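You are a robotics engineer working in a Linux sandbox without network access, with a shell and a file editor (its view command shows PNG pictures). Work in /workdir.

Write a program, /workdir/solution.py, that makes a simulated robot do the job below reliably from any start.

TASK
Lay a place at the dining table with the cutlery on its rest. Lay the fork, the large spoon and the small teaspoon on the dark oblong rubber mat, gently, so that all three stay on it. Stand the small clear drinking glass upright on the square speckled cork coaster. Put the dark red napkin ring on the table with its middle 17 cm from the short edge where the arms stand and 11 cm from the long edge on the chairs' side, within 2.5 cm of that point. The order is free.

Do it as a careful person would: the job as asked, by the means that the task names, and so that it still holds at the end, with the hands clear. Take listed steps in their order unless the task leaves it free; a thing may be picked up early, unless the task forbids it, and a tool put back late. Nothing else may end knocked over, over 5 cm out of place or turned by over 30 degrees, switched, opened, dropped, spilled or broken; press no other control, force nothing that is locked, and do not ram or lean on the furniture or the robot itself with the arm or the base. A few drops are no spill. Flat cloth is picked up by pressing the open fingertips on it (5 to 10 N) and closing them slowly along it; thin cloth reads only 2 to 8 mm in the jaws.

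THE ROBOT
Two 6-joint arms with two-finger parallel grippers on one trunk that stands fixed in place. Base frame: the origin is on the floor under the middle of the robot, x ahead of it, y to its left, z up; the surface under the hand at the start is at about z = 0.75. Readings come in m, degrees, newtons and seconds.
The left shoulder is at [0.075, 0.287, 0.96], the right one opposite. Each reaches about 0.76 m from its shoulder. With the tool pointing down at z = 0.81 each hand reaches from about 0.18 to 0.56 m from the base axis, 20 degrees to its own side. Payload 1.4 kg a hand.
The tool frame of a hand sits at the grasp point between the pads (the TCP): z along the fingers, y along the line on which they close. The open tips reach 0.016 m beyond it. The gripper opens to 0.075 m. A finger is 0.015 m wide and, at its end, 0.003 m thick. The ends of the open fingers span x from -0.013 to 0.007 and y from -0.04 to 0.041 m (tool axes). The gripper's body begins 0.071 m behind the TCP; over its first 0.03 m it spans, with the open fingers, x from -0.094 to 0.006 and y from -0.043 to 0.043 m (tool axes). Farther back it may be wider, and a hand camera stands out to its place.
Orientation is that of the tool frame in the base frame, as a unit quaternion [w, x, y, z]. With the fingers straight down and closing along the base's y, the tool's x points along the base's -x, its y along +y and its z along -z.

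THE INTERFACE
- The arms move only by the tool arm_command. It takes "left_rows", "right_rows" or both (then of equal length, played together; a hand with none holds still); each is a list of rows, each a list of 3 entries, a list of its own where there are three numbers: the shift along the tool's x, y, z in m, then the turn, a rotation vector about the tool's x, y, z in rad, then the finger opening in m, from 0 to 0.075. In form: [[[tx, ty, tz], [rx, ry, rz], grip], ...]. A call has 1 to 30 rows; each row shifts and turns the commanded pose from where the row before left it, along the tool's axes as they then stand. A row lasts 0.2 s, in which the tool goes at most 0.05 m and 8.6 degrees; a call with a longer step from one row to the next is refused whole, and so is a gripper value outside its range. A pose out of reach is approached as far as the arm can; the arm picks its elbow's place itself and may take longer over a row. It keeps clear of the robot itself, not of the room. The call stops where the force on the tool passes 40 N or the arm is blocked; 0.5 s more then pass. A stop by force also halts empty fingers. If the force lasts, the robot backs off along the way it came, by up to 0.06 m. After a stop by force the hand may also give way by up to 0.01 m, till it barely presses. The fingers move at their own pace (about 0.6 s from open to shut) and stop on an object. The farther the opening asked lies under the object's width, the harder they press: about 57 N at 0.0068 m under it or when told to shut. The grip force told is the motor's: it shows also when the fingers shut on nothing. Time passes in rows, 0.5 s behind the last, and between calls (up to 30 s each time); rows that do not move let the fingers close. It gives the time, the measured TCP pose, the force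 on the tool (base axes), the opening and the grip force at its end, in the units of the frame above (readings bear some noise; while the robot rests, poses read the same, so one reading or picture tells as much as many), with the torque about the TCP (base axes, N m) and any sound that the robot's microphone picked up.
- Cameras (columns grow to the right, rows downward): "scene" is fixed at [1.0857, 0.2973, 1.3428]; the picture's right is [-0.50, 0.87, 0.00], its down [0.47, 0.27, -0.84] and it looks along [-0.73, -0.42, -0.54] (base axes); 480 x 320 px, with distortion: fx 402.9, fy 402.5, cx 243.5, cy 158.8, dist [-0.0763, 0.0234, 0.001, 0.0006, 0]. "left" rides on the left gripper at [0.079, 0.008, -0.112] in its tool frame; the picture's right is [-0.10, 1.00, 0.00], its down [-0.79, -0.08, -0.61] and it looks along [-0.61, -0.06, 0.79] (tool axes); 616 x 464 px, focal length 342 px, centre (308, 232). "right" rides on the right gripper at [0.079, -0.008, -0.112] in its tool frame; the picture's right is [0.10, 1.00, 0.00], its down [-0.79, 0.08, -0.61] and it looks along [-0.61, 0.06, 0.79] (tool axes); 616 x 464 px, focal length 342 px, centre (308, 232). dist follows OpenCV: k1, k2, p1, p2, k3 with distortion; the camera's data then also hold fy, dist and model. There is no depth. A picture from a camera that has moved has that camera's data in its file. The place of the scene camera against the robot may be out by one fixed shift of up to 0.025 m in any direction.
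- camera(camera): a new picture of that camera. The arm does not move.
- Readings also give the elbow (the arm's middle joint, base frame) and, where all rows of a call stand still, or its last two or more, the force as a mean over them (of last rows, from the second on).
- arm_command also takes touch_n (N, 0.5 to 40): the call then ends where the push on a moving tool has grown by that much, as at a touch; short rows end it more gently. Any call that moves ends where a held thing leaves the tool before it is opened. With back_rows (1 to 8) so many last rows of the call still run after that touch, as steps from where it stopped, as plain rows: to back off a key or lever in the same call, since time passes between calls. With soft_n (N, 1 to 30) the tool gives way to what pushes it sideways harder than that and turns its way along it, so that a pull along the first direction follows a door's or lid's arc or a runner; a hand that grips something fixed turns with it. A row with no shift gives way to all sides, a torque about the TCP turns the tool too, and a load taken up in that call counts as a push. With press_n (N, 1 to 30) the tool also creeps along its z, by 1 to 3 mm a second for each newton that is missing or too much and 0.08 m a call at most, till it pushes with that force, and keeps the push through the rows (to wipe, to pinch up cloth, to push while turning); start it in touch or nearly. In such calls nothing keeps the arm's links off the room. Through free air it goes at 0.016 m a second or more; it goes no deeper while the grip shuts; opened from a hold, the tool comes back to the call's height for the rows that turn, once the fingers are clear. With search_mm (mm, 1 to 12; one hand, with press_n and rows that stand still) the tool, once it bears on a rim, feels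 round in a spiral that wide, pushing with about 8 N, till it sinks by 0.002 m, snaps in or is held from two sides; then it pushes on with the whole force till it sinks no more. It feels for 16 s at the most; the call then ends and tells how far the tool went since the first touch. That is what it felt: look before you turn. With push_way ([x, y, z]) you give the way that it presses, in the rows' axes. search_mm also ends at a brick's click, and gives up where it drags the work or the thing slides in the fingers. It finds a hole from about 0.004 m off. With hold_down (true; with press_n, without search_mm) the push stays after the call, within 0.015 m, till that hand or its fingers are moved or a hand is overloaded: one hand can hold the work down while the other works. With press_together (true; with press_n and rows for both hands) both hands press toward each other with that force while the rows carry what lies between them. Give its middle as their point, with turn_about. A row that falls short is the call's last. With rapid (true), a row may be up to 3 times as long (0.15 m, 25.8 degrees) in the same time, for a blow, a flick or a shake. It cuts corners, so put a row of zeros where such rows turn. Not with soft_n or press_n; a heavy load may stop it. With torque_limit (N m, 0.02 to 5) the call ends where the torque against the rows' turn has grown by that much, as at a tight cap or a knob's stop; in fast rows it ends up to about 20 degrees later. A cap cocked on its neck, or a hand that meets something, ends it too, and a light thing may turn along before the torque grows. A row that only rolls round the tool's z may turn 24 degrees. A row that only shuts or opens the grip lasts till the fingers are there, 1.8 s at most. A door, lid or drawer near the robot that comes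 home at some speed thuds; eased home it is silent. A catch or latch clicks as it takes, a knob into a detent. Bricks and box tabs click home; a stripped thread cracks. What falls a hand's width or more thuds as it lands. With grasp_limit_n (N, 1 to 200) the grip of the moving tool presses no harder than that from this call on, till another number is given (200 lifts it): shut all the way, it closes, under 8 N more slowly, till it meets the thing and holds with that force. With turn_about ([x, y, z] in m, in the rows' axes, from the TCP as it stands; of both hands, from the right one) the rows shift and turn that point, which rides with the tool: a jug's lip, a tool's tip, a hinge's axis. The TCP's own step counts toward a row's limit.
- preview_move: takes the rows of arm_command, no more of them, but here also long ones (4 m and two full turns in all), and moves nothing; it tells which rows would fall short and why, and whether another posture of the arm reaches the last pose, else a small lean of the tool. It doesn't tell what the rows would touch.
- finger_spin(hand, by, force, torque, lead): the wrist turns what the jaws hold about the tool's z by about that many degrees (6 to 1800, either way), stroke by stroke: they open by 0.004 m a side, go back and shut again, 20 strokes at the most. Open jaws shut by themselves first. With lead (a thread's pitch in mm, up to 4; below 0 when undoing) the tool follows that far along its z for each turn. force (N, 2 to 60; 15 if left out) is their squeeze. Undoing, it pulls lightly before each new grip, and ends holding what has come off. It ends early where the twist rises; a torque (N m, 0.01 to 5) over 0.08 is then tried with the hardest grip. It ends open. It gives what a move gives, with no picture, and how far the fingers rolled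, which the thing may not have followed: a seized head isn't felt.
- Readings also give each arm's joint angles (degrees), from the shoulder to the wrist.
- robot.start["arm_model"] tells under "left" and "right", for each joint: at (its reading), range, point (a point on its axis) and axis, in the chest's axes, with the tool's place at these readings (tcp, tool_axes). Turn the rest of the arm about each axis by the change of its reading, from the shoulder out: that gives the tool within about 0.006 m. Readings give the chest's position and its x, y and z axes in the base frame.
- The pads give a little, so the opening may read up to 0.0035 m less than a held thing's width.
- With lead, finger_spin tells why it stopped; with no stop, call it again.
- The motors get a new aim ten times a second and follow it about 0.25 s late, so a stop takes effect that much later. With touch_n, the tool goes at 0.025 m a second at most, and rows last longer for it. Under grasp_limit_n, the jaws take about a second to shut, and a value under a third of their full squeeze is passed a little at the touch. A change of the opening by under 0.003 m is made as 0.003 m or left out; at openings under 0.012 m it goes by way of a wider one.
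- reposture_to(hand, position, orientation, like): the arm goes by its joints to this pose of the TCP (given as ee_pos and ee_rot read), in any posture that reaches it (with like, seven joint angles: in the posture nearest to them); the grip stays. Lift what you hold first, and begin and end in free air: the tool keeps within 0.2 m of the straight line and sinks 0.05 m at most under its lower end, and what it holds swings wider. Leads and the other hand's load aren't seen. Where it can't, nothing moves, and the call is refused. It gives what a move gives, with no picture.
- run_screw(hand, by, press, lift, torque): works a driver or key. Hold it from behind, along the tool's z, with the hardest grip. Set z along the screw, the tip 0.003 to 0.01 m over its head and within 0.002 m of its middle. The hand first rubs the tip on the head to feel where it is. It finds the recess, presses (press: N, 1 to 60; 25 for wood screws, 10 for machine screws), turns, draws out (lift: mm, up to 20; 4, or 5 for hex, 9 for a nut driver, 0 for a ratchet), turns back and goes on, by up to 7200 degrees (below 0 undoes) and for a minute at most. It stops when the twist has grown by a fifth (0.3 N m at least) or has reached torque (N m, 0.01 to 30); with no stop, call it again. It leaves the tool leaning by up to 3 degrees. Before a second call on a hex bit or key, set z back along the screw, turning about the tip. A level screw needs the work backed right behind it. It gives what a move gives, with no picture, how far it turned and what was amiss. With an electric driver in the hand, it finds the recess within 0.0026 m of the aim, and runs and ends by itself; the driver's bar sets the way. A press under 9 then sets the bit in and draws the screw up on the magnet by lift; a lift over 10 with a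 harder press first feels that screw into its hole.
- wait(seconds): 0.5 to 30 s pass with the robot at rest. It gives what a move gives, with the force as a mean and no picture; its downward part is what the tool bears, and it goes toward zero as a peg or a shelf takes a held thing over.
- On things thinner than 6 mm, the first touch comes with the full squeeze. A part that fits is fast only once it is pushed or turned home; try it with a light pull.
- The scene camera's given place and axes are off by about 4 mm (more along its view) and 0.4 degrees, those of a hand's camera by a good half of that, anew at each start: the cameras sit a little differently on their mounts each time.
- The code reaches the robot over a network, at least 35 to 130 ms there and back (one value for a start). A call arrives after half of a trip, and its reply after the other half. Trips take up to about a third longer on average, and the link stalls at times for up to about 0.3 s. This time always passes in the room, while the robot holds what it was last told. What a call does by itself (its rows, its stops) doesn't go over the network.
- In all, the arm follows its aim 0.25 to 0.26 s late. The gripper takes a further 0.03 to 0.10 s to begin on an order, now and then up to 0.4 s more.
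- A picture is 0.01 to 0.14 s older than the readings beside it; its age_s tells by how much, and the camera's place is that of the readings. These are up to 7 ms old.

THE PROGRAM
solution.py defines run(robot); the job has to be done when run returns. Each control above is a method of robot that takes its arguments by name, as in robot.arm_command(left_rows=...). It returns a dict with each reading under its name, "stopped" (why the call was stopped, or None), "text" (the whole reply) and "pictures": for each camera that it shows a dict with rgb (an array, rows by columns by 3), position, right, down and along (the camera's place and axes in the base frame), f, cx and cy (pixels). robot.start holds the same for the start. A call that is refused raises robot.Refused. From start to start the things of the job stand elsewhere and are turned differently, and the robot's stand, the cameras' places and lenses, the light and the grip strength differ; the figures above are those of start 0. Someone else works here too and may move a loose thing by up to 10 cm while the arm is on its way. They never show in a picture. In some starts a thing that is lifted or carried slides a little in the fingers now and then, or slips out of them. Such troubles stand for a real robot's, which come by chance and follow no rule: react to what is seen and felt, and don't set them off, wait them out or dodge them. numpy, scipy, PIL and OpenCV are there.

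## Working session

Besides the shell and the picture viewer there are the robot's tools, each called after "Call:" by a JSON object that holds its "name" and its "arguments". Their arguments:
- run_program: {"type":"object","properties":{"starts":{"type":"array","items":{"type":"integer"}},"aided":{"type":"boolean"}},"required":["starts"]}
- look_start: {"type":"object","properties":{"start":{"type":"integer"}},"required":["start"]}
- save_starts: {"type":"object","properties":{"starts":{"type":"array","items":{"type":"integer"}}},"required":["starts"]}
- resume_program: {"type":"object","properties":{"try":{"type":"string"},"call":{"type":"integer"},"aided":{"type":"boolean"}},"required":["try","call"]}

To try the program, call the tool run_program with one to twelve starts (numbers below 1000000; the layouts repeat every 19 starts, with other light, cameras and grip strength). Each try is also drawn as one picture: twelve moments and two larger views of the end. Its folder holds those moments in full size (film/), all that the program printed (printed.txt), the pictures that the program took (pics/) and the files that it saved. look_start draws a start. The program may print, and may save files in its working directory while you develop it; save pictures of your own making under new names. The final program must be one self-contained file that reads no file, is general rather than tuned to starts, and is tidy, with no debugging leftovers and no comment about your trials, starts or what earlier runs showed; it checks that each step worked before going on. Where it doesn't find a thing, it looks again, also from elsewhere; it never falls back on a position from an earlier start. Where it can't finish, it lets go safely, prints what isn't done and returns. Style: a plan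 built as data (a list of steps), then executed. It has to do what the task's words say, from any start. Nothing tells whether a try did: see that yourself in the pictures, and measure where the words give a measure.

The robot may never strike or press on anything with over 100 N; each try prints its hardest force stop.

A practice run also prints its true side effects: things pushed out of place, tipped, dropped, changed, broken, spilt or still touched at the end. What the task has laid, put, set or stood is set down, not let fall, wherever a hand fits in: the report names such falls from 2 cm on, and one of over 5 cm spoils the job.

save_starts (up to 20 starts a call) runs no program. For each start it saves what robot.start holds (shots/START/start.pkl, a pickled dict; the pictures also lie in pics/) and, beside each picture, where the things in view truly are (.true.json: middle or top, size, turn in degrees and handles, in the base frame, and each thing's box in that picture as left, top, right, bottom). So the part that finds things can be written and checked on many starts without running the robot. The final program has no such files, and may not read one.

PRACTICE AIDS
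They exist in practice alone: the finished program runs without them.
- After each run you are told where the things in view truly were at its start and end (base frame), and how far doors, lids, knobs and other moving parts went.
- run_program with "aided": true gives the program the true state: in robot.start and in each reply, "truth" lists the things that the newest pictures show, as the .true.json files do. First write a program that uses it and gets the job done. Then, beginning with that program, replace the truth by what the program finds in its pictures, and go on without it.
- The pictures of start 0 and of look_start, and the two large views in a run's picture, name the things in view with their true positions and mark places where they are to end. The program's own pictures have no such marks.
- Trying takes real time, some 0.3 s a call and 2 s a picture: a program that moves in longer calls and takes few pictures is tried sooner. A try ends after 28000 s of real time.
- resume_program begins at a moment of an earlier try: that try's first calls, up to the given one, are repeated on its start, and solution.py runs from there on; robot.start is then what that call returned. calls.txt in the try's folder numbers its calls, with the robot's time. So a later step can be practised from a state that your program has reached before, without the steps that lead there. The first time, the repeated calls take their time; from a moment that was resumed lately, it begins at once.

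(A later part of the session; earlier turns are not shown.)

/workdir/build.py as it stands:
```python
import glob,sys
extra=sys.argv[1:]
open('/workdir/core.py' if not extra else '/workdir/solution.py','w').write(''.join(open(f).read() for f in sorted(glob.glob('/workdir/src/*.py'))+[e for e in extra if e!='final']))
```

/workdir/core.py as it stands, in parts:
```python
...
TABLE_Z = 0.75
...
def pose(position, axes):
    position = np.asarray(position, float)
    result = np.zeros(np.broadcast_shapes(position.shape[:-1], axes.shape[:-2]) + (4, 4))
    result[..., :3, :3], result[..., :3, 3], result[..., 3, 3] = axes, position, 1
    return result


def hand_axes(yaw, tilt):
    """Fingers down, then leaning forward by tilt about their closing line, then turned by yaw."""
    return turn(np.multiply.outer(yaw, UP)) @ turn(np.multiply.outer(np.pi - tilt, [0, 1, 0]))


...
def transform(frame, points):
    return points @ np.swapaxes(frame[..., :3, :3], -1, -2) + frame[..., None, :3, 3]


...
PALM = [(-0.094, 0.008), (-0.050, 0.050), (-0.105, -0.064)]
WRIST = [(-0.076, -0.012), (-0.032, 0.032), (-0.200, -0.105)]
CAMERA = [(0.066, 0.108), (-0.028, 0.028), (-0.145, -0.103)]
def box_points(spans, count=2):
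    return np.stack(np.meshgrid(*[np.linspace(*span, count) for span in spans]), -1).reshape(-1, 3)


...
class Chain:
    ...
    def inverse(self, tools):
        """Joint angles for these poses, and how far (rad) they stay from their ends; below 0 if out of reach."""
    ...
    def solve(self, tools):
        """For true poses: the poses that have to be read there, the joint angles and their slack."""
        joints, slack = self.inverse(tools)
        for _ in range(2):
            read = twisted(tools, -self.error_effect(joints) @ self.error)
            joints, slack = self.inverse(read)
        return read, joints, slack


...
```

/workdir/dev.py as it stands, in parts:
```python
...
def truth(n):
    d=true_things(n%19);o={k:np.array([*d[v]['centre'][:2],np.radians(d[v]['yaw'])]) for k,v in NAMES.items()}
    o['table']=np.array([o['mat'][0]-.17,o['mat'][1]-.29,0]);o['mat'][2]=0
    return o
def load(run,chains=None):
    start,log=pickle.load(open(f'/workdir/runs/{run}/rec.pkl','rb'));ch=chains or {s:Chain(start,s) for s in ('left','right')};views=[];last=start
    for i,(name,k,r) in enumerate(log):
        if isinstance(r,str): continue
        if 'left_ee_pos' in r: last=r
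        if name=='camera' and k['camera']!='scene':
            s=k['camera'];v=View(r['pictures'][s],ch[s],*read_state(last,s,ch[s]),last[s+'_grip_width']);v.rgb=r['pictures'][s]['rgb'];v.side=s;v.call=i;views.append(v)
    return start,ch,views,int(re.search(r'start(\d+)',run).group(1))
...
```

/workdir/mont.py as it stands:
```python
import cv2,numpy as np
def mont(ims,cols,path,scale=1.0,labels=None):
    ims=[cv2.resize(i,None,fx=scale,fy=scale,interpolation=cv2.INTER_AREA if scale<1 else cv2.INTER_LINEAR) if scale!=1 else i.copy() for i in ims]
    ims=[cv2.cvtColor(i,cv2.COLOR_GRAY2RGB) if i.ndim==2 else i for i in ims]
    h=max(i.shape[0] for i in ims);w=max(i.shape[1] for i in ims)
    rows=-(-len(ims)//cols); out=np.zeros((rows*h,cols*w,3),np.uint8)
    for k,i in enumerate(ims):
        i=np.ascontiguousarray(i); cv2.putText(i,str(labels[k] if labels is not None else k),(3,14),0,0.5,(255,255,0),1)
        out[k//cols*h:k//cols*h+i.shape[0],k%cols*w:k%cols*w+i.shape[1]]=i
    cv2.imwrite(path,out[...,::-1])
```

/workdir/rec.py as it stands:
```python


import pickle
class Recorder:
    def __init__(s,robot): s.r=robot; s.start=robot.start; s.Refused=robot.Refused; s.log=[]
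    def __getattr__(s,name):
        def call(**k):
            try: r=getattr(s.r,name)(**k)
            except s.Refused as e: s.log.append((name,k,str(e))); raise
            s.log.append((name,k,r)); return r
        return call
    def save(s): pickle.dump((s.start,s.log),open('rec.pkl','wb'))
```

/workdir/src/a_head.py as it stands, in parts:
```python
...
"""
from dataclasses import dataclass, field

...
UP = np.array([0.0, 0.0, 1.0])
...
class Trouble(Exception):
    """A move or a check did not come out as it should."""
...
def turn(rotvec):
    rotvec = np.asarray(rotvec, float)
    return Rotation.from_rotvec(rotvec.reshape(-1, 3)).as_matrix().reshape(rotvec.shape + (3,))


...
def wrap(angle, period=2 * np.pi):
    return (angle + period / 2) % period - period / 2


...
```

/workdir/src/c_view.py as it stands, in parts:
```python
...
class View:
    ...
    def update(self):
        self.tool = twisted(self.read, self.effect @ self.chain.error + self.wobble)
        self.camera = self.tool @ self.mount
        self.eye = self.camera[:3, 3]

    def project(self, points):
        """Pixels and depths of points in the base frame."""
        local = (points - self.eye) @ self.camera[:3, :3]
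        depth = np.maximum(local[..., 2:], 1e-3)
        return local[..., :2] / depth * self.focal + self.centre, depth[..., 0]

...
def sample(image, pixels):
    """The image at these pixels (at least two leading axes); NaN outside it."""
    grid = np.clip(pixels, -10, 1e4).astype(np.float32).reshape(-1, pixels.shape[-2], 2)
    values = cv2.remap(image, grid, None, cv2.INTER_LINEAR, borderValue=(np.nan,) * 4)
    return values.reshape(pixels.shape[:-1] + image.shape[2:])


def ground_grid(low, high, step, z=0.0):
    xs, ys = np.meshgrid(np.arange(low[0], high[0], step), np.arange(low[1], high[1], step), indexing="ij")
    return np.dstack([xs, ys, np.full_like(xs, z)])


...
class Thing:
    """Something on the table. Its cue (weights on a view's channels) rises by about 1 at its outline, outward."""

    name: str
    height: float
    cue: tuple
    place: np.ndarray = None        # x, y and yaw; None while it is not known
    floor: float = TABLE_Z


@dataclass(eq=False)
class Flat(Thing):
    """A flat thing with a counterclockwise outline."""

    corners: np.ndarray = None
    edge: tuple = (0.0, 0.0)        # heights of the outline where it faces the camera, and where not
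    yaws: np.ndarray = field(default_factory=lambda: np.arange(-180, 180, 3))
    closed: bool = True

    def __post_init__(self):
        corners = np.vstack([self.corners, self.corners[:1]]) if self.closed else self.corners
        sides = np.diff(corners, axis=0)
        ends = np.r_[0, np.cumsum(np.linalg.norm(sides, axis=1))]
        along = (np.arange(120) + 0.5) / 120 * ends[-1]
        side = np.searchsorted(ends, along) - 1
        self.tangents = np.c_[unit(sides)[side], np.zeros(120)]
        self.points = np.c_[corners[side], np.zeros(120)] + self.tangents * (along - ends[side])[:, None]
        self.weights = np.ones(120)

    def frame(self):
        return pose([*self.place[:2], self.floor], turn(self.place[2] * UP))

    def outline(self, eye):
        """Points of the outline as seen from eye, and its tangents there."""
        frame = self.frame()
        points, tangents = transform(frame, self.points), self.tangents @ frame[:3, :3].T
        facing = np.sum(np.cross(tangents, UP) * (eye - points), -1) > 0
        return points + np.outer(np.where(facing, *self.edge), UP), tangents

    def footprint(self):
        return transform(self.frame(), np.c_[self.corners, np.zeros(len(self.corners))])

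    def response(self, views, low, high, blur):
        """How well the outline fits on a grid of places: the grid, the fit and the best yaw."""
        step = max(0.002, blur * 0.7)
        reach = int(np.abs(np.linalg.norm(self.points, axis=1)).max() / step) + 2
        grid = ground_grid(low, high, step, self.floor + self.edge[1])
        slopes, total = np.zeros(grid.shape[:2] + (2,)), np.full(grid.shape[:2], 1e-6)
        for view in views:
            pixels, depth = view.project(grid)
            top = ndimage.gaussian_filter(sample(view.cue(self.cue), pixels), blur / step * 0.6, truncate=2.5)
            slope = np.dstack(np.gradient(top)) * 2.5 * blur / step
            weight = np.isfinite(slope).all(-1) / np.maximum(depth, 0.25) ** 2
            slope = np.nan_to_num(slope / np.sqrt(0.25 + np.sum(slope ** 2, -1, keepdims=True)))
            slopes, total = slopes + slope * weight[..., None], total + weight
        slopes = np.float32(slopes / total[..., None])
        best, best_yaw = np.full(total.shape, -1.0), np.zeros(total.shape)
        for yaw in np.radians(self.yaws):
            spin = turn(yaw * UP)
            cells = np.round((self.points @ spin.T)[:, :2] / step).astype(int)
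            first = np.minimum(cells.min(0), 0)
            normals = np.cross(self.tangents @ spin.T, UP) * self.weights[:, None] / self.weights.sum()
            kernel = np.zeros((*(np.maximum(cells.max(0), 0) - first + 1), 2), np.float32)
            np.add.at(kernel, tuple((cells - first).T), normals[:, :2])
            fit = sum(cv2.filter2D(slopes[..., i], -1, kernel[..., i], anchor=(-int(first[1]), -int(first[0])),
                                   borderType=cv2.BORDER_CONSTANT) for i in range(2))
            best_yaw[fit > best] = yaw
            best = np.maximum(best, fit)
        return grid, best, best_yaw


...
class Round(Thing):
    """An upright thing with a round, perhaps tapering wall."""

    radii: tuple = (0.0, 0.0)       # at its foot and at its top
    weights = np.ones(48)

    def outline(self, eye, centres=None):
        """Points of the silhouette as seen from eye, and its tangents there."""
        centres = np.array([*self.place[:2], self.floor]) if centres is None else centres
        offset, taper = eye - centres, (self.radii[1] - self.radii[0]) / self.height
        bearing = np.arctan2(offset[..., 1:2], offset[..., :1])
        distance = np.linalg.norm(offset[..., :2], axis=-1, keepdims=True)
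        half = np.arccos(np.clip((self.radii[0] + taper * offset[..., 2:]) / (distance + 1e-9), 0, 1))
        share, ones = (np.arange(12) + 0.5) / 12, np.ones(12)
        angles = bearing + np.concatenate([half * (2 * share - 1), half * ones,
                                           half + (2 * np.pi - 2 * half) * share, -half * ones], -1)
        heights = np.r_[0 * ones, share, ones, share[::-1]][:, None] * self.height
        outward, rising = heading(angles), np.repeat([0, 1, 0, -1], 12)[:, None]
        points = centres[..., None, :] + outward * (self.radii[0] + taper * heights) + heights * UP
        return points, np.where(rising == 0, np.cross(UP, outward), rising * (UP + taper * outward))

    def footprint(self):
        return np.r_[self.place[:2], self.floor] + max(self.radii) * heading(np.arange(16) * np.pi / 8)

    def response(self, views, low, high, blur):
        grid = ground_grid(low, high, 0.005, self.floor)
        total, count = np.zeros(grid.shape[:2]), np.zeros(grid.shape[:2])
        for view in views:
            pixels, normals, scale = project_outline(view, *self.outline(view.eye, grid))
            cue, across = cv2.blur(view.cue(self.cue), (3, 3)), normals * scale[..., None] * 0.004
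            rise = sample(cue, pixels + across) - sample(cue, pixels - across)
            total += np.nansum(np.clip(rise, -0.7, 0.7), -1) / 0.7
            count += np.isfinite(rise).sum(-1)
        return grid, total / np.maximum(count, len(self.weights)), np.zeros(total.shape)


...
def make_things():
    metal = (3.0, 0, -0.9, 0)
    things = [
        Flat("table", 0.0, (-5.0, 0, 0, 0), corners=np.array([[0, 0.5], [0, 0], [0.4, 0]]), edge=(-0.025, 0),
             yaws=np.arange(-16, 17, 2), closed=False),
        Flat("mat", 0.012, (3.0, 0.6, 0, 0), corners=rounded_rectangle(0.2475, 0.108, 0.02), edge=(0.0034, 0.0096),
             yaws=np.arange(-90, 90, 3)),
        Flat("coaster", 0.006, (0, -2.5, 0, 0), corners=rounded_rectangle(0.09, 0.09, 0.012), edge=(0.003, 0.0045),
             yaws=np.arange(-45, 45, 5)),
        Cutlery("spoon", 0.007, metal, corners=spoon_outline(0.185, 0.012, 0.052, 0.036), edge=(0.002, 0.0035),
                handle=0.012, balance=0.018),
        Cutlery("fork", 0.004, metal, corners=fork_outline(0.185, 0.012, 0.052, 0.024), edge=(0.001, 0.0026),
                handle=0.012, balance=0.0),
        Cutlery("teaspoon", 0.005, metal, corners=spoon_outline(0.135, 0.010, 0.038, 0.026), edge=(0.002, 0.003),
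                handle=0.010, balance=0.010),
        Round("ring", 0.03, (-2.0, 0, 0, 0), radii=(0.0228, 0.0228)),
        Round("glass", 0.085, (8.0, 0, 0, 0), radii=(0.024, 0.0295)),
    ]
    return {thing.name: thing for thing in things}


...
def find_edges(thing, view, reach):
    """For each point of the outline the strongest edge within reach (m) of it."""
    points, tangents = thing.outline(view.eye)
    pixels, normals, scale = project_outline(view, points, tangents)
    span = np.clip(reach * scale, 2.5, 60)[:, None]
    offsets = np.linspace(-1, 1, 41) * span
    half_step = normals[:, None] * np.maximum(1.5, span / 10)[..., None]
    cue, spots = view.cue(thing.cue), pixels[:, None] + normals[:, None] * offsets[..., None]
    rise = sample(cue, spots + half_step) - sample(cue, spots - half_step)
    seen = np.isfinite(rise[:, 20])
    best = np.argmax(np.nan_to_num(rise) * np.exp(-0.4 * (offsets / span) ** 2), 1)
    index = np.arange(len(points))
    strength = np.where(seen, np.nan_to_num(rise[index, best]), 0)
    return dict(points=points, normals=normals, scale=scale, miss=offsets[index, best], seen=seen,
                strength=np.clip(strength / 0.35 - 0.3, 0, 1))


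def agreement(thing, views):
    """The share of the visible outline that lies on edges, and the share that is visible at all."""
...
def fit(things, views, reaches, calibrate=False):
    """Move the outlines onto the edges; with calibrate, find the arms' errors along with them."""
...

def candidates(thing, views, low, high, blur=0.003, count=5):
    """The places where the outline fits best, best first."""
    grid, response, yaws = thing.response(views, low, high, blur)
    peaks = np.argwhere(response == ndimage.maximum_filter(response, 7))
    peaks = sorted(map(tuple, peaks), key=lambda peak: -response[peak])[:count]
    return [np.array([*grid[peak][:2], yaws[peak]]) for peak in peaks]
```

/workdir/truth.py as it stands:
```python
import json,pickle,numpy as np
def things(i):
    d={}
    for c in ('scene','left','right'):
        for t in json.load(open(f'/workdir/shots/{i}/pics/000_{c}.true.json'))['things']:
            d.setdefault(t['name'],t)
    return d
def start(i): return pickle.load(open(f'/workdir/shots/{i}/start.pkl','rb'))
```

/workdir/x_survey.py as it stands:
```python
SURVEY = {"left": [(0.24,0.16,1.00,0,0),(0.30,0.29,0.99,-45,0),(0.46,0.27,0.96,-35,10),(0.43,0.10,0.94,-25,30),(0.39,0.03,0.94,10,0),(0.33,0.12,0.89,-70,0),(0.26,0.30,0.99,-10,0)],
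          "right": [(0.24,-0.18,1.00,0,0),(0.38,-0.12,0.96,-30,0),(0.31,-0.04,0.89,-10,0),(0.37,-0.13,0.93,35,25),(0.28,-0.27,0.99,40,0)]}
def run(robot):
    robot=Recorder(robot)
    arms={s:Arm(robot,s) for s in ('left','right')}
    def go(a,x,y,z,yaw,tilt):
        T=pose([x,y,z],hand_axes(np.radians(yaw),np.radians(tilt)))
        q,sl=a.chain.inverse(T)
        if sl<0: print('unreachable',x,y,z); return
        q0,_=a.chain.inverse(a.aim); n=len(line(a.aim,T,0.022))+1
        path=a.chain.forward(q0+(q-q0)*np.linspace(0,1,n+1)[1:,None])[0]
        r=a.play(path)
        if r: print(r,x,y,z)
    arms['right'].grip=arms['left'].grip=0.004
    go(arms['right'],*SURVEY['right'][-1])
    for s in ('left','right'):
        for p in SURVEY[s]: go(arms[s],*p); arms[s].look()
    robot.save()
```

View /workdir/v/a.png

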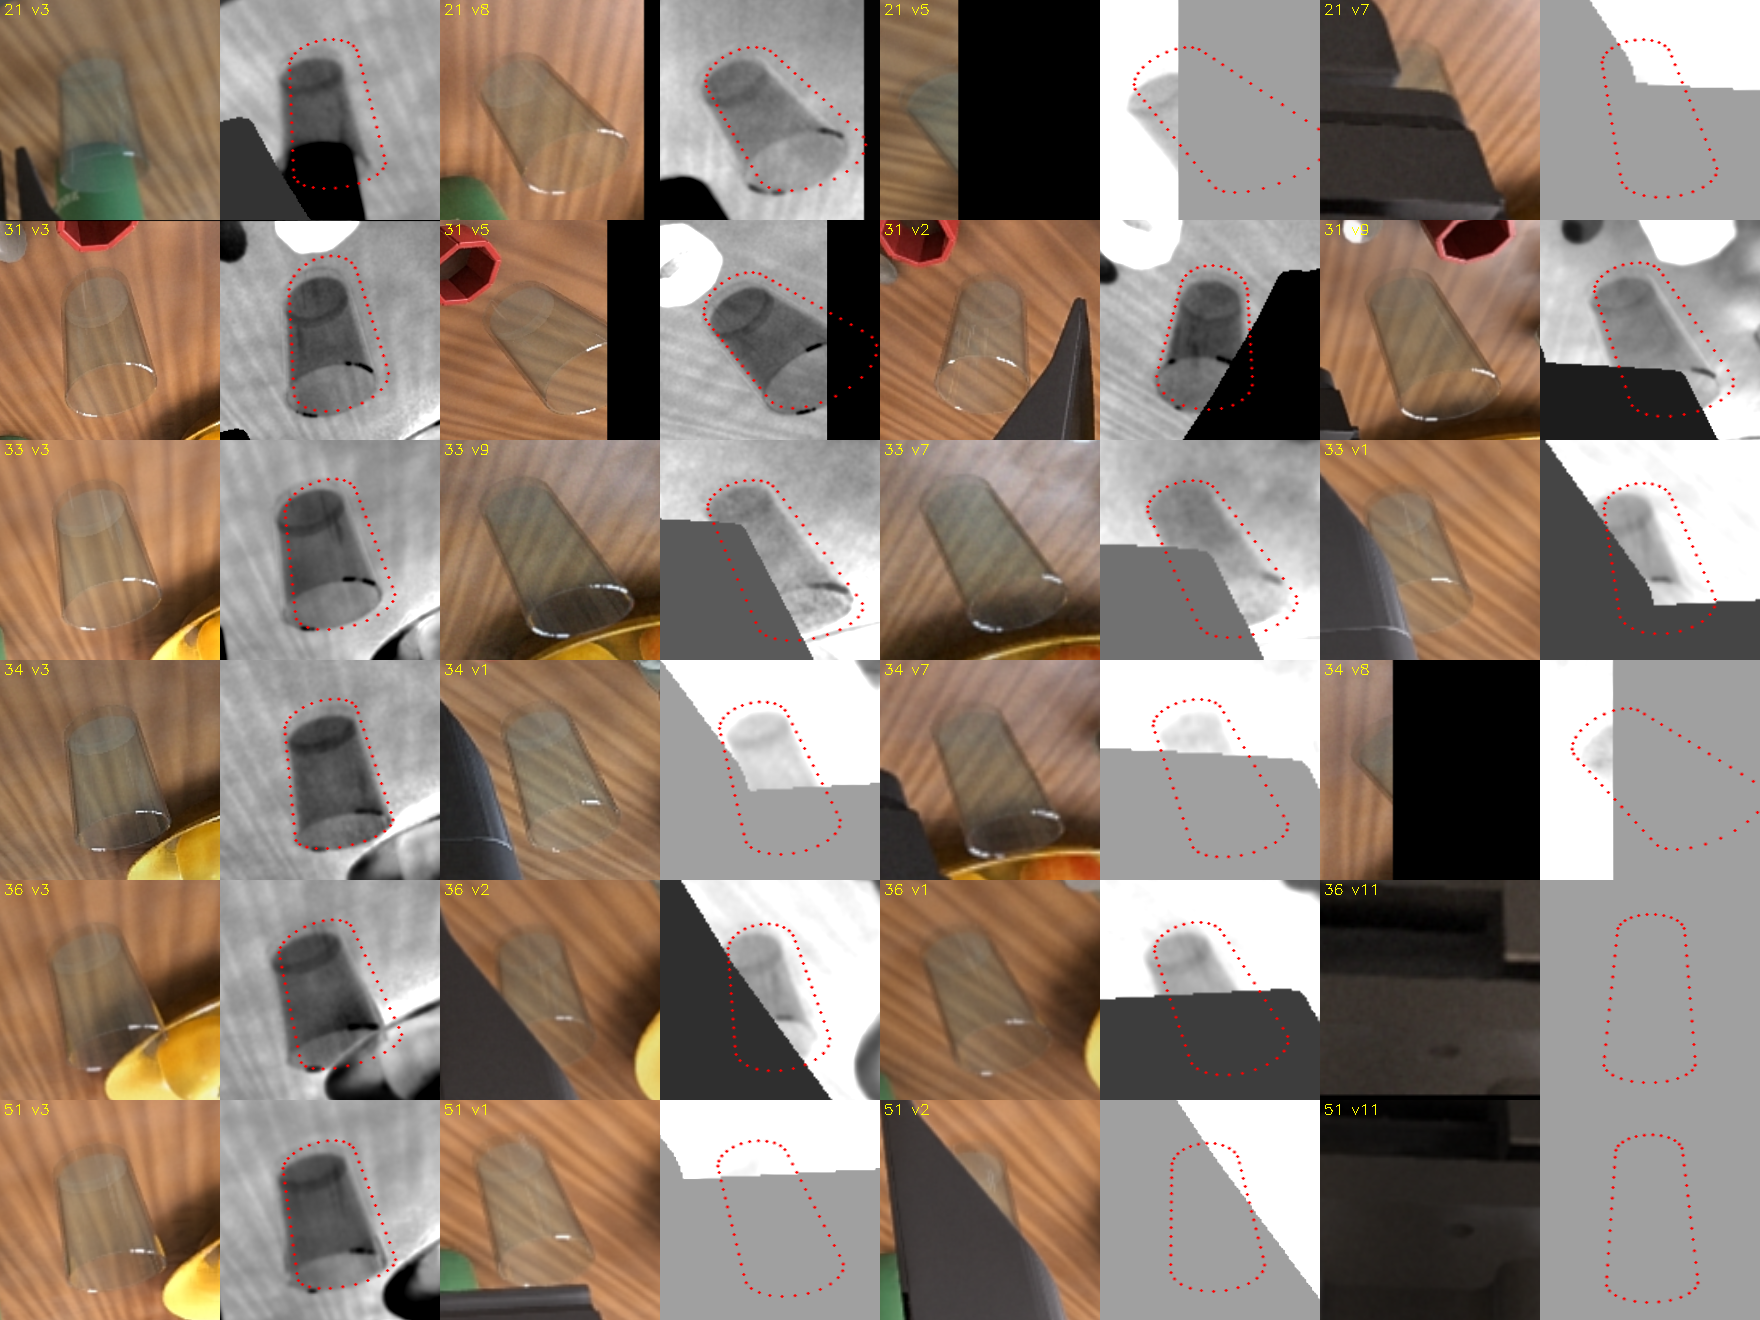

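```bash
cd /workdir && python3 - <<'EOF'
import re
s=open('src/c_view.py').read()
s=s.replace("""    floor: float = TABLE_Z

""","""    floor: float = TABLE_Z
    ceiling: float = np.inf         # a rise beyond this is the edge of something else

""",1)
s=s.replace("""        reach = int(np.abs(np.linalg.norm(self.points, axis=1)).max() / step) + 2
""","")
s=s.replace("""    radii: tuple = (0.0, 0.0)       # at its foot and at its top
""","""    radii: tuple = (0.0, 0.0)       # of its outline, at the foot and at the top
    foot: float = 0.0               # the height where its outline begins
    wall: float = 0.0               # how far it reaches beyond its outline
""")
s=s.replace("""        heights = np.r_[0 * ones, share, ones, share[::-1]][:, None] * self.height
""","""        heights = self.foot + np.r_[0 * ones, share, ones, share[::-1]][:, None] * (self.height - self.foot)
""")
s=s.replace("max(self.radii) * heading","(max(self.radii) + self.wall) * heading")
s=s.replace("""            total += np.nansum(np.clip(rise, -0.7, 0.7), -1) / 0.7
""","""            total += np.nansum(np.clip(rise, -0.7, 0.7) * (np.abs(rise) < self.ceiling), -1) / 0.7
""")
s=s.replace("""    strength = np.where(seen, np.nan_to_num(rise[index, best]), 0)
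""","""    strength = np.nan_to_num(rise[index, best]) * (seen & ~np.any(np.abs(rise) > thing.ceiling, 1))
""")
s=s.replace("""Round("glass", 0.085, (8.0, 0, 0, 0), radii=(0.024, 0.0295)),""","""Round("glass", 0.085, (10.0, 0, 0, 0), ceiling=1.8, radii=(0.021, 0.027), foot=0.008, wall=0.003),""")
open('src/c_view.py','w').write(s)
EOF
python3 build.py
cat > t12.py <<'EOF'
from dev import *
import copy
data=[]
for run in ['005_start21','005_start31','005_start33','005_start34','005_start36','005_start51']:
    start,ch,views,n=load(run);T=make_things();tr=truth(n)
    for k,t in T.items(): t.place=tr[k].copy()
    e,w=pickle.load(open(f'runs/{run}/cal.pkl','rb'))
    for s in e: ch[s].error=e[s]
    for v in views: v.update()
    fit([t for k,t in T.items() if k not in('glass',)],views,(0.006,0.004,0.003,0.003),True)
    data.append((T,views,tr))
def score(name,**k):
    tot=[];err=[]
    for T,views,tr in data:
        g=copy.copy(T[name])
        for a,b in k.items(): setattr(g,a,b)
        fit([g],views,(0.008,0.006,0.004,0.003))
        m=np.concatenate([(e['miss']/e['scale'])[e['strength']>0.5] for e in (find_edges(g,v,0.004) for v in views)])
        tot.append((agreement(g,views)[0],np.mean(m)*1e3,np.mean(np.minimum(abs(m),.003))*1e3))
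        ref=T['teaspoon'].place-tr['teaspoon'];err.append(np.linalg.norm((g.place-tr[name]-ref)[:2])*1e3)
    print(k,np.round(np.mean(tot,0),2).tolist(),np.array(err))
for r0 in (0.0205,0.022):
  for r1 in (0.027,0.0285):
    for f in (0.006,0.009,0.012): score('glass',radii=(r0,r1),foot=f)
for r in (0.022,0.0228,0.0235):
  for h in (0.028,0.03): score('ring',radii=(r,r),height=h)
EOF
python3 t12.py
```

```text
{'radii': (0.0205, 0.027), 'foot': 0.006} [0.85, 0.61, 0.88] [4.4 3.  1.7 2.1 2.  0.8]
{'radii': (0.0205, 0.027), 'foot': 0.009} [0.81, 0.76, 1.14] [5.4 3.1 2.7 2.8 4.3 3.9]
{'radii': (0.0205, 0.027), 'foot': 0.012} [0.69, 1.03, 1.41] [5.4 3.  2.3 6.3 7.2 8.1]
{'radii': (0.0205, 0.0285), 'foot': 0.006} [0.88, 0.24, 0.76] [4.2 2.9 2.  2.1 2.4 0.9]
{'radii': (0.0205, 0.0285), 'foot': 0.009} [0.87, 0.39, 0.99] [5.  3.  2.9 2.7 4.3 3.4]
{'radii': (0.0205, 0.0285), 'foot': 0.012} [0.73, 0.66, 1.31] [5.  2.8 2.4 5.7 6.8 7.5]
{'radii': (0.022, 0.027), 'foot': 0.006} [0.86, 0.16, 0.8] [3.7 3.3 1.9 2.8 2.1 2.4]
{'radii': (0.022, 0.027), 'foot': 0.009} [0.84, 0.35, 0.96] [4.4 2.9 2.2 2.1 3.2 2. ]
{'radii': (0.022, 0.027), 'foot': 0.012} [0.73, 0.58, 1.3] [4.9 2.8 2.1 4.4 5.8 6. ]
{'radii': (0.022, 0.0285), 'foot': 0.006} [0.87, -0.17, 0.86] [3.9 3.5 2.3 3.1 2.1 2.2]
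{'radii': (0.022, 0.0285), 'foot': 0.009} [0.87, -0.02, 0.96] [4.2 3.1 2.7 2.2 3.5 1.5]
{'radii': (0.022, 0.0285), 'foot': 0.012} [0.76, 0.19, 1.3] [4.7 3.  2.8 4.4 5.8 5.4]
{'radii': (0.022, 0.022), 'height': 0.028} [0.85, -0.4, 1.04] [2.7 1.4 2.7 1.1 1.3 1.5]
{'radii': (0.022, 0.022), 'height': 0.03} [0.8, -0.61, 1.1] [2.5 1.3 2.5 1.2 1.4 1.4]
{'radii': (0.0228, 0.0228), 'height': 0.028} [0.81, -0.93, 1.07] [2.6 1.6 2.6 1.7 1.8 1.2]
{'radii': (0.0228, 0.0228), 'height': 0.03} [0.79, -1.08, 1.14] [2.4 1.4 2.6 1.6 1.8 1.2]
{'radii': (0.0235, 0.0235), 'height': 0.028} [0.75, -1.38, 1.38] [3.2 1.8 2.7 2.3 2.2 1.6]
{'radii': (0.0235, 0.0235), 'height': 0.03} [0.74, -1.45, 1.42] [3.2 1.7 2.9 2.3 2.3 1.7]
```

```bash
cd /workdir && sed -i 's/radii=(0.021, 0.027), foot=0.008, wall=0.003/radii=(0.0205, 0.0283), foot=0.005, wall=0.002/; s/radii=(0.0228, 0.0228))/radii=(0.0217, 0.0217), wall=0.002)/' src/c_view.py && python3 build.py && cat > t13.py <<'EOF'
from dev import *
start,ch,views,n=load('005_start21')
print(np.degrees(ch['left'].limits).T, np.degrees(ch['left'].rest))
P=np.vstack([ground_grid((0.22,-0.34),(0.78,0.42),0.025,0.755).reshape(-1,3),ground_grid((0.44,-0.08),(0.78,0.34),0.025,0.835).reshape(-1,3),ground_grid((0.44,-0.08),(0.78,0.34),0.025,0.79).reshape(-1,3)])
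wp=np.where((P[:,0]>0.6)&(P[:,1]<-0.1),0.1,1.0)
cands=[]
for side in ('left','right'):
    v=next(v for v in views if v.side==side);ok=cv2.erode(np.uint8(np.isfinite(v.channels[...,0])),np.ones((25,25),np.uint8),borderValue=0)
    g=np.array(np.meshgrid(np.arange(0.22,0.6,0.04),np.arange(-0.32,0.33,0.04),[0.92,0.96,1.0],np.arange(-90,91,15),[-15,0,15,30],indexing='ij')).reshape(5,-1).T
    g=g[(g[:,1]>-0.05) if side=='left' else (g[:,1]<0.05)]
    Ts=pose(g[:,:3],hand_axes(np.radians(g[:,3]),np.radians(g[:,4])));q,sl=ch[side].inverse(Ts)
    for gi,T in zip(g[sl>0.15],Ts[sl>0.15]):
        cam=T@v.mount
        if cam[0,3]<0.17 : continue
        loc=(P-cam[:3,3])@cam[:3,:3];u=loc[:,:2]/np.maximum(loc[:,2:],1e-3)*v.focal+v.centre
        ins=(u[:,0]>0)&(u[:,0]<615)&(u[:,1]>0)&(u[:,1]<463);vis=np.zeros(len(P));vis[ins]=ok[u[ins,1].astype(int),u[ins,0].astype(int)]
        d=P-cam[:3,3];r=np.linalg.norm(d,axis=1);d/=r[:,None]
        w=vis*np.minimum(1,(0.3/r)**2)*np.clip(1-d[:,1],0.3,1)
        cands.append((side,gi,np.float32(w),np.float32(d)))
print(len(cands))
W=np.array([c[2] for c in cands]);D=np.array([c[3] for c in cands])
def info(i): return W[i][:,None,None]*(np.eye(3)-D[i][:,:,None]*D[i][:,None,:])
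def gain(A):
    # det(A+w(I-dd')) approximated through rank-one update of A+wI
    out=[]
    ev,V=np.linalg.eigh(A)
    for k in range(0,len(cands),500):
        w=W[k:k+500];dd=np.einsum('pij,cpi->cpj',V,D[k:k+500])**2;e=ev[None]+w[...,None]
        out.append((np.log(e).sum(-1)+np.log(1-w*(dd/e).sum(-1)))@wp)
    return np.concatenate(out)
sides=np.array([c[0] for c in cands]);order=['left','right']*4+['left']*3+['right'];sel=[]
for it in range(3):
    for k,s in enumerate(order):
        oth=[j for m,j in enumerate(sel) if m!=k]
        A=np.eye(3)*0.05+sum((info(j) for j in oth),np.zeros((len(P),3,3)))
        gn=np.where(sides==s,gain(A),-1e9);j=int(np.argmax(gn))
        if k<len(sel): sel[k]=j
        else: sel.append(j)
    print(gn[j]/wp.sum())
for j in sorted(sel,key=lambda j:(cands[j][0],cands[j][1][1])): print(cands[j][0],np.round(cands[j][1],2).tolist())
cnt=(W[sel]>0).sum(0);n0=len(ground_grid((0.22,-0.34),(0.78,0.42),0.025).reshape(-1,3))
print('\n'.join(''.join(map(str,r)) for r in cnt[:n0].reshape(23,-1)[::2]))
EOF
time python3 t13.py
```

```text
[[-148.  -88.    2.  -88.    2. -118.]
 [ 173.  118.  175.   88.  178.  118.]] [18.7 17.4 94.4 68.3 89.6 18.6]
12037
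1.1734393077473833
1.2423572168783876
1.2456847034626644
left [0.54, 0.12, 0.92, -75.0, 30.0]
left [0.42, 0.2, 0.92, -15.0, 30.0]
left [0.58, 0.28, 0.92, -60.0, 30.0]
left [0.5, 0.28, 0.92, -90.0, 30.0]
left [0.26, 0.32, 0.92, -45.0, 30.0]
left [0.46, 0.32, 0.96, -90.0, -15.0]
left [0.54, 0.32, 0.92, -75.0, 30.0]
right [0.46, -0.24, 0.92, 90.0, -15.0]
right [0.3, -0.04, 0.92, -30.0, 30.0]
right [0.3, 0.04, 0.92, 30.0, 30.0]
right [0.3, 0.04, 0.92, -30.0, 30.0]
right [0.46, 0.04, 0.92, 0.0, 30.0]
4455554444443322223332321111111
4466677665443333323444433322211
6776667777655443344444444332222
7777777766776677655444455333322
7777766666678898877544443233332
5667766657777777777656753233333
4544555655667888898877765544433
3445445445687888887988875543442
4444555556787888888998886544432
3434444456776776679998876644442
2233344447777976789999877654322
33444444467777789910778666553322
real	0m56.150s
user	1m46.577s
sys	0m0.855s
```

```bash
cd /workdir && python3 - <<'EOF'
s=open('t13.py').read()
s=s.replace("if cam[0,3]<0.17 : continue","H=transform(T,np.vstack([box_points(b) for b in (PALM,WRIST,CAMERA)]))\n        if H[:,0].min()<0.14 or abs(H[:,1]).max()>0.375: continue")
s=s.replace("[0.92,0.96,1.0]","[0.93,0.97,1.0]").replace("[-15,0,15,30]","[0,12,25]")
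s=s.replace("order=['left','right']*4+['left']*3+['right'];sel=[]","""order=['left','right']*4+['left']*3+['right']
near=lambda s,g:min(range(len(cands)),key=lambda j:(cands[j][0]!=s)*9+np.linalg.norm((cands[j][1]-g)/[1,1,1,300,300]))
sel=[near('left',[.26,.12,1.0,-15,0]),near('right',[.26,-.12,1.0,0,0])]""")
s=s.replace("    for k,s in enumerate(order):\n","    for k,s in enumerate(order):\n        if k<2: continue\n").replace("range(3):\n    for k","range(2):\n    for k")
open('t13.py','w').write(s)
EOF
time python3 t13.py
```

```text
[[-148.  -88.    2.  -88.    2. -118.]
 [ 173.  118.  175.   88.  178.  118.]] [18.7 17.4 94.4 68.3 89.6 18.6]
7419
0.7292504733391608
0.760808519721253
left [0.26, 0.12, 0.97, -15.0, 0.0]
left [0.54, 0.16, 0.93, -75.0, 25.0]
left [0.54, 0.2, 0.93, -75.0, 25.0]
left [0.58, 0.24, 0.93, -45.0, 25.0]
left [0.34, 0.24, 0.93, -45.0, 25.0]
left [0.3, 0.28, 0.93, -30.0, 12.0]
left [0.5, 0.28, 0.93, -30.0, 12.0]
right [0.26, -0.12, 0.97, 0.0, 0.0]
right [0.34, -0.04, 0.93, -30.0, 25.0]
right [0.34, -0.0, 0.93, 45.0, 25.0]
right [0.42, 0.04, 0.93, -15.0, 25.0]
right [0.46, 0.04, 0.93, 15.0, 25.0]
2222234544333344444422111111111
4444555556665444455543333211111
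5566777776666666655555333333211
7777777766667676666655553333321
7777778777665788887665555333322
6788998889899888899676666653322
445787645677888899101086676665331
555543334466677889101087677666542
5543333444665667899875566766553
3333334444667776877766466765555
2223334556565556666776466664455
2222134433455566667776465655545
real	0m19.881s
user	0m35.525s
sys	0m0.344s
```

```bash
cd /workdir
cat > src/d_table.py <<'EOF'


# ---------------------------------------------------------------- the table and what is on it

class Table:
    """The places of the things, and a map of whatever else stands about."""

    LOW, HIGH = np.array([0.10, -0.46]), np.array([0.90, 0.56])
    CELL, TALLEST = 0.004, 0.12

    def __init__(self):
        self.things = make_things()
        self.grid = ground_grid(self.LOW, self.HIGH, self.CELL, TABLE_Z)
        self.clutter = np.zeros(self.grid.shape[:2])

    def known(self):
        return [thing for thing in self.things.values() if thing.place is not None]

    def support(self, thing, point):
        """What a thing rests on at this point."""
        for base in (self.things["mat"], self.things["coaster"]):
            if thing.small and base.place is not None and base.depth(point) > 0:
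                return base
        return self.things["table"]

    def calibrate(self, views):
        """Find one arm's error by the mat: in any one picture first, then in all of them."""
        mat, chain = self.things["mat"], views[0].chain
        for first in views:
            chain.error = np.zeros(12)
            for view in views:
                view.wobble = np.zeros(6)
                view.update()
            mat.place = candidates(mat, [first], self.LOW, self.HIGH, blur=0.008, count=1)[0]
            fit([mat], [first], (0.03, 0.02, 0.012, 0.006, 0.004), calibrate=True)
            for view in views:
                view.update()
            fit([mat], views, (0.03, 0.03, 0.02, 0.02, 0.012, 0.006, 0.004), calibrate=True)
            if agreement(mat, views)[0] > 0.6:
                return mat.place
        raise Trouble("the mat was not found")

    def survey(self, views_by_arm):
        """Find the arms' errors, the things and the clutter."""
        mat, views = self.things["mat"], sum(views_by_arm, [])
        places = [self.calibrate(own) for own in views_by_arm]
        mat.place = np.r_[np.mean(places, 0)[:2], places[0][2]]
        fit([mat], views, (0.02, 0.012, 0.006, 0.004), calibrate=True)
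        for thing in self.things.values():
            if thing is not mat:
                thing.place = None
        for thing in self.things.values():
            if thing is not mat and self.search(thing, views) and isinstance(thing, Flat):
                fit(self.known(), views, (0.005, 0.004), calibrate=True)
        fit(self.known(), views, (0.004, 0.003, 0.003), calibrate=True)
        self.map_clutter(views)

    def try_place(self, thing, views, place):
        """A copy of the thing fitted from this place on, and how well it agrees with the pictures."""
        trial = replace(thing, place=place)
        base = self.support(thing, place)
        trial.floor = base.floor + base.height
        fit([trial], views, (0.008, 0.006, 0.004, 0.003))
        score, seen = agreement(trial, views)
        taken = any(other.small and other is not thing and other.depth(trial.place) > -0.004
                    for other in self.known())
        return (0 if taken and thing.small else score * min(1, seen / 0.5)), trial

    def confirm(self, thing, views):
        """Whether the thing is about where it is expected. If so, its place is refined."""
        score, trial = self.try_place(thing, views, thing.place)
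        if score > thing.sure:
            thing.place, thing.floor = trial.place, trial.floor
        return score > thing.sure

    def search(self, thing, views, around=None):
        """Whether the thing is found, on the whole table or around a point. If so, its place is noted."""
        low, high = (self.LOW, self.HIGH) if around is None else (around[:2] - 0.24, around[:2] + 0.24)
        floors = (0, self.things["mat"].height) if isinstance(thing, Cutlery) else (0,)
        places = [place for floor in floors
                  for place in candidates(replace(thing, floor=TABLE_Z + floor), views, low, high)]
        score, trial = max((self.try_place(thing, views, place) for place in places), key=lambda pair: pair[0])
        if score > thing.sure:
            thing.place, thing.floor = trial.place, trial.floor
        return score > thing.sure

    def bare(self, view):
        """The pixels that show the table's wood, or a known thing with nothing but wood behind it."""
        colour = view.channels[..., [0, 3]].copy()
        top = self.grid[self.things["table"].depth(self.grid) > 0.01]
        wood = np.nanmedian(sample(colour, view.project(top[None, ::3])[0])[0], 0)
        tint = colour - wood
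        mask = np.uint8((np.abs(tint[..., 0]) < 0.09) & (np.abs(tint[..., 1]) < 0.12))
        for thing in self.known():
            if thing.closed:
                pixels, depth = view.project(thing.outline(view.eye, margin=0.004)[0])
                inside = cv2.fillPoly(np.zeros_like(mask), [np.int32(pixels)], 1) * (depth.min() > 0.02)
                mask |= inside & (np.abs(tint[..., 0] + 0.06) < (0.13 if thing.name == "glass" else np.inf))
        mask = cv2.morphologyEx(mask, cv2.MORPH_CLOSE, np.ones((3, 3), np.uint8))
        return cv2.morphologyEx(mask, cv2.MORPH_OPEN, np.ones((7, 7), np.uint8))

    def map_clutter(self, views):
        """Carve away all the space through which some picture shows the bare table."""
        levels = np.arange(self.CELL, self.TALLEST, 2 * self.CELL)
        space = self.grid + levels[:, None, None, None] * UP
        solid = np.ones(space.shape[:3], bool)
        for view in views:
            solid &= ~(sample(np.float32(self.bare(view)), view.project(space)[0]) > 0.5)
        solid = ndimage.binary_opening(solid, np.ones((1, 3, 3)))
        self.clutter = np.max(solid * (levels[:, None, None] + self.CELL), 0)
EOF
python3 - <<'EOF'
s=open('/workdir/src/a_head.py').read()
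s=s.replace("from dataclasses import dataclass, field","from dataclasses import dataclass, field, replace")
open('/workdir/src/a_head.py','w').write(s)
s=open('/workdir/src/c_view.py').read()
s=s.replace("""    ceiling: float = np.inf         # a rise beyond this is the edge of something else

""","""    ceiling: float = np.inf         # a rise beyond this is the edge of something else
    sure: float = 0.62              # the share of its outline that has to be seen on edges
    small: bool = True              # whether it is put on other things, and not they on it
    closed: bool = True             # whether the outline goes all the way round

    def frame(self):
        return pose([*self.place[:2], self.floor], turn(self.place[2] * UP))

    def depth(self, points):
        \"\"\"How far these points lie inside its footprint; below 0 outside.\"\"\"
        corners = self.footprint()[:, :2]
        sides = np.roll(corners, -1, 0) - corners
        offsets = points[..., None, :2] - corners
        share = np.clip(np.sum(offsets * sides, -1) / np.sum(sides * sides, -1), 0, 1)
        distance = np.linalg.norm(offsets - share[..., None] * sides, axis=-1).min(-1)
        bearings = np.arctan2(offsets[..., 1], offsets[..., 0])
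        winding = wrap(np.roll(bearings, -1, -1) - bearings).sum(-1)
        return np.where(np.abs(winding) > 1, distance, -distance)

""",1)
s=s.replace("""    closed: bool = True

    def __post_init__(self):
        corners = np.vstack([self.corners, self.corners[:1]]) if self.closed else self.corners
""","""
    def __post_init__(self):
        corners = np.vstack([self.corners, self.corners[:1]]) if self.closed else self.corners[:3] * 0.45
""")
s=s.replace("""    def frame(self):
        return pose([*self.place[:2], self.floor], turn(self.place[2] * UP))

    def outline(self, eye):
""","""    def outline(self, eye, margin=0.0):
""")
s=s.replace("""        facing = np.sum(np.cross(tangents, UP) * (eye - points), -1) > 0
        return points + np.outer(np.where(facing, *self.edge), UP), tangents""","""        outward = np.cross(tangents, UP)
        facing = np.sum(outward * (eye - points), -1) > 0
        return points + margin * outward + np.outer(np.where(facing, *self.edge), UP), tangents""")
s=s.replace("def outline(self, eye, centres=None):","def outline(self, eye, margin=0.0, centres=None):")
s=s.replace("outward * (self.radii[0] + taper * heights)","outward * (self.radii[0] + taper * heights + margin)")
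s=s.replace("self.outline(view.eye, grid)","self.outline(view.eye, centres=grid)")
s=s.replace("""corners=np.array([[0, 0.5], [0, 0], [0.4, 0]]), edge=(-0.025, 0),
             yaws=np.arange(-16, 17, 2), closed=False),""","""corners=np.array([[0, 1], [0, 0], [1, 0], [1, 1]]), edge=(-0.025, 0),
             yaws=np.arange(-16, 17, 2), small=False, closed=False),""")
s=s.replace("yaws=np.arange(-90, 90, 3)),","yaws=np.arange(-90, 90, 3), small=False),").replace("yaws=np.arange(-45, 45, 5)),","yaws=np.arange(-45, 45, 5), small=False),")
s=s.replace("def candidates(thing, views, low, high, blur=0.003, count=5):","def candidates(thing, views, low, high, blur=0.004, count=6):")
open('/workdir/src/c_view.py','w').write(s)
EOF
python3 build.py
cat >> dev.py <<'EOF'
def report(tb,n,views=None):
    tr=truth(n);out=[];ref=(tb.things['mat'].place-tr['mat'])[:2]
    for name,t in tb.things.items():
        if t.place is None: out.append(name+' NONE');continue
        d=t.place-tr[name];d[2]=wrap(d[2],np.pi/2 if name=='coaster' else 2*np.pi)*(name not in('ring','glass'))
        if name!='mat': d[:2]-=ref
        out.append('%s(%.0f %.0f %.0f)%s'%(name[:3],*(d*[1000,1000,57]),'%.2f'%agreement(t,views)[0] if views else ''))
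    return ' '.join(out)
def map_pic(tb,h=None):
    h=tb.clutter if h is None else h
    im=cv2.applyColorMap(np.uint8(np.clip(h/0.12,0,1)*255),cv2.COLORMAP_TURBO)[...,::-1];im=cv2.resize(im,None,fx=2,fy=2,interpolation=0).copy()
    for t in tb.known(): cv2.polylines(im,[np.int32(((t.footprint()[:,:2]-tb.LOW)/tb.CELL*2+1)[:,::-1])],True,(255,255,255))
    return im
EOF
cat > t14.py <<'EOF'
from dev import *
ims=[];lab=[]
for run in sorted(glob.glob('runs/'+sys.argv[1]+'*')):
    run=run[5:];start,ch,views,n=load(run);t0=time.time();views=views[:12]
    tb=Table();tb.survey([[v for v in views if v.side==s] for s in ('left','right')])
    print(n,report(tb,n,views),round(time.time()-t0));ims.append(map_pic(tb));lab.append(n)
    if len(sys.argv)>2 and n==int(sys.argv[2]): mont([np.uint8(v.rgb*(1-0.6*tb.bare(v)[...,None]*[1,0,1])) for v in views],4,'v/b.png',0.7)
mont(ims,4,'v/a.png',0.9,lab)
EOF
python3 t14.py 005 33
```

```text
21 tab(-8 4 -1)0.83 mat(-1 -7 -1)0.88 coa(3 2 -1)0.92 spo(-1 1 -0)0.88 for(-0 1 -1)0.96 tea(3 0 -1)0.92 rin(5 -1 0)0.81 gla(1 -4 -0)0.91 18
26 tab(-1 0 1)0.82 mat(-15 3 1)0.94 coa(-1 0 1)0.90 spo(3 -0 1)0.89 for(2 0 1)0.94 tea(1 1 1)0.92 rin(-1 0 0)0.82 gla(-0 1 -0)0.85 19
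31 tab(-8 7 -1)0.87 mat(-0 -5 -1)0.92 coa(4 3 -1)0.93 spo(-2 1 -1)0.86 for(-1 1 -1)0.94 tea(3 -1 -1)0.96 rin(3 -2 -0)0.79 gla(4 -4 -0)0.91 19
33 tab(-7 5 -1)0.88 mat(-11 -4 -1)0.93 coa(4 1 -1)0.91 spo(-1 1 -0)0.84 for(-1 1 -1)0.95 tea(3 -1 -1)0.89 rin(5 -1 0)0.81 gla(2 -3 -0)0.88 19
34 tab(-6 5 -0)0.81 mat(6 -5 -0)0.95 coa(2 2 -0)0.90 spo(1 0 1)0.86 for(0 1 -1)0.94 tea(2 0 -0)0.93 rin(2 -1 -0)0.76 gla(4 -1 -0)0.93 19
36 tab(-6 4 -0)0.80 mat(-7 -4 -0)0.88 coa(2 2 -0)0.94 spo(1 1 0)0.84 for(0 1 -0)0.94 tea(2 -1 -0)0.94 rin(2 0 -0)0.86 gla(1 -3 -0)0.88 18
51 tab(-3 2 0)0.85 mat(-10 -1 0)0.89 coa(0 0 1)0.94 spo(2 1 1)0.82 for(1 1 0)0.95 tea(1 1 -0)0.87 rin(-0 0 -0)0.82 gla(1 1 0)0.91 18
```

View /workdir/v/a.png

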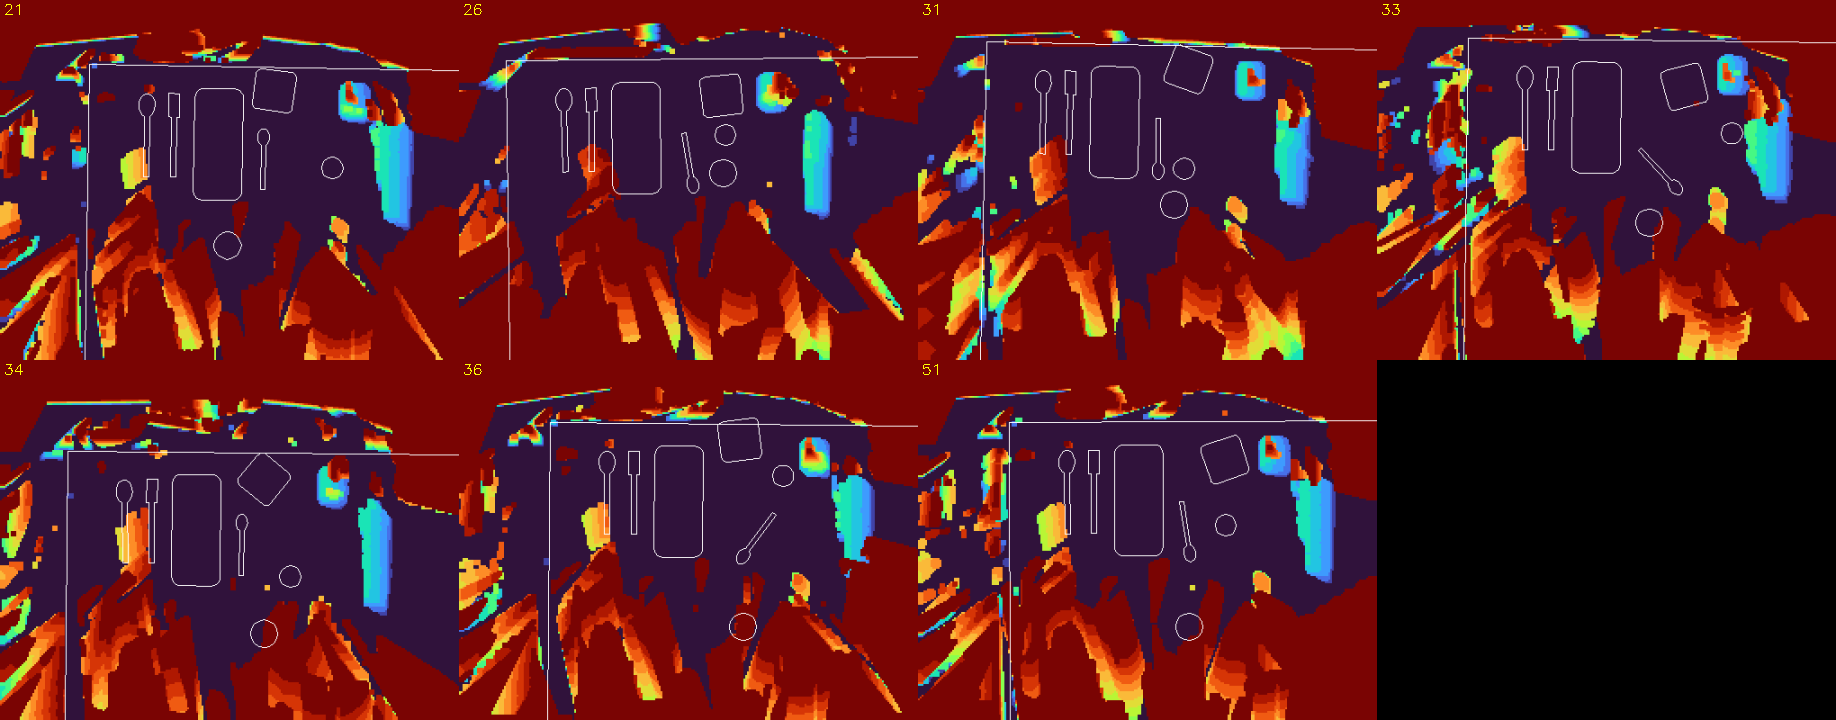

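```bash
cd /workdir && python3 - <<'EOF'
s=open('x_survey.py').read()
i=s.index('def run')
s='''SURVEY = {"left": [(0.25,0.13,0.99,-10,0),(0.43,0.10,0.94,-10,25),(0.54,0.16,0.93,-75,25),(0.57,0.23,0.93,-45,25),(0.48,0.28,0.93,-30,12),(0.34,0.24,0.93,-45,25),(0.27,0.29,0.98,-10,0)],
          "right": [(0.25,-0.16,1.0,0,0),(0.34,-0.02,0.93,45,20),(0.46,0.03,0.93,10,25),(0.36,-0.04,0.93,-30,25),(0.42,-0.2,0.95,15,10),(0.24,-0.29,0.98,10,0)]}
'''+s[i:]
open('x_survey.py','w').write(s)
s=open('src/d_table.py').read()
s=s.replace("""        self.clutter = np.max""","""        solid &= ndimage.maximum_filter(solid[0], 11)
        for level in range(1, len(levels)):
            solid[level] &= ndimage.maximum_filter(solid[level - 1], 5)
        self.clutter = np.max""")
open('src/d_table.py','w').write(s)
EOF
sed -i 's/views=views\[:12\]/views=views[:13]/' t14.py; python3 build.py; python3 build.py rec.py x_survey.py
```

```text
(no output)
```

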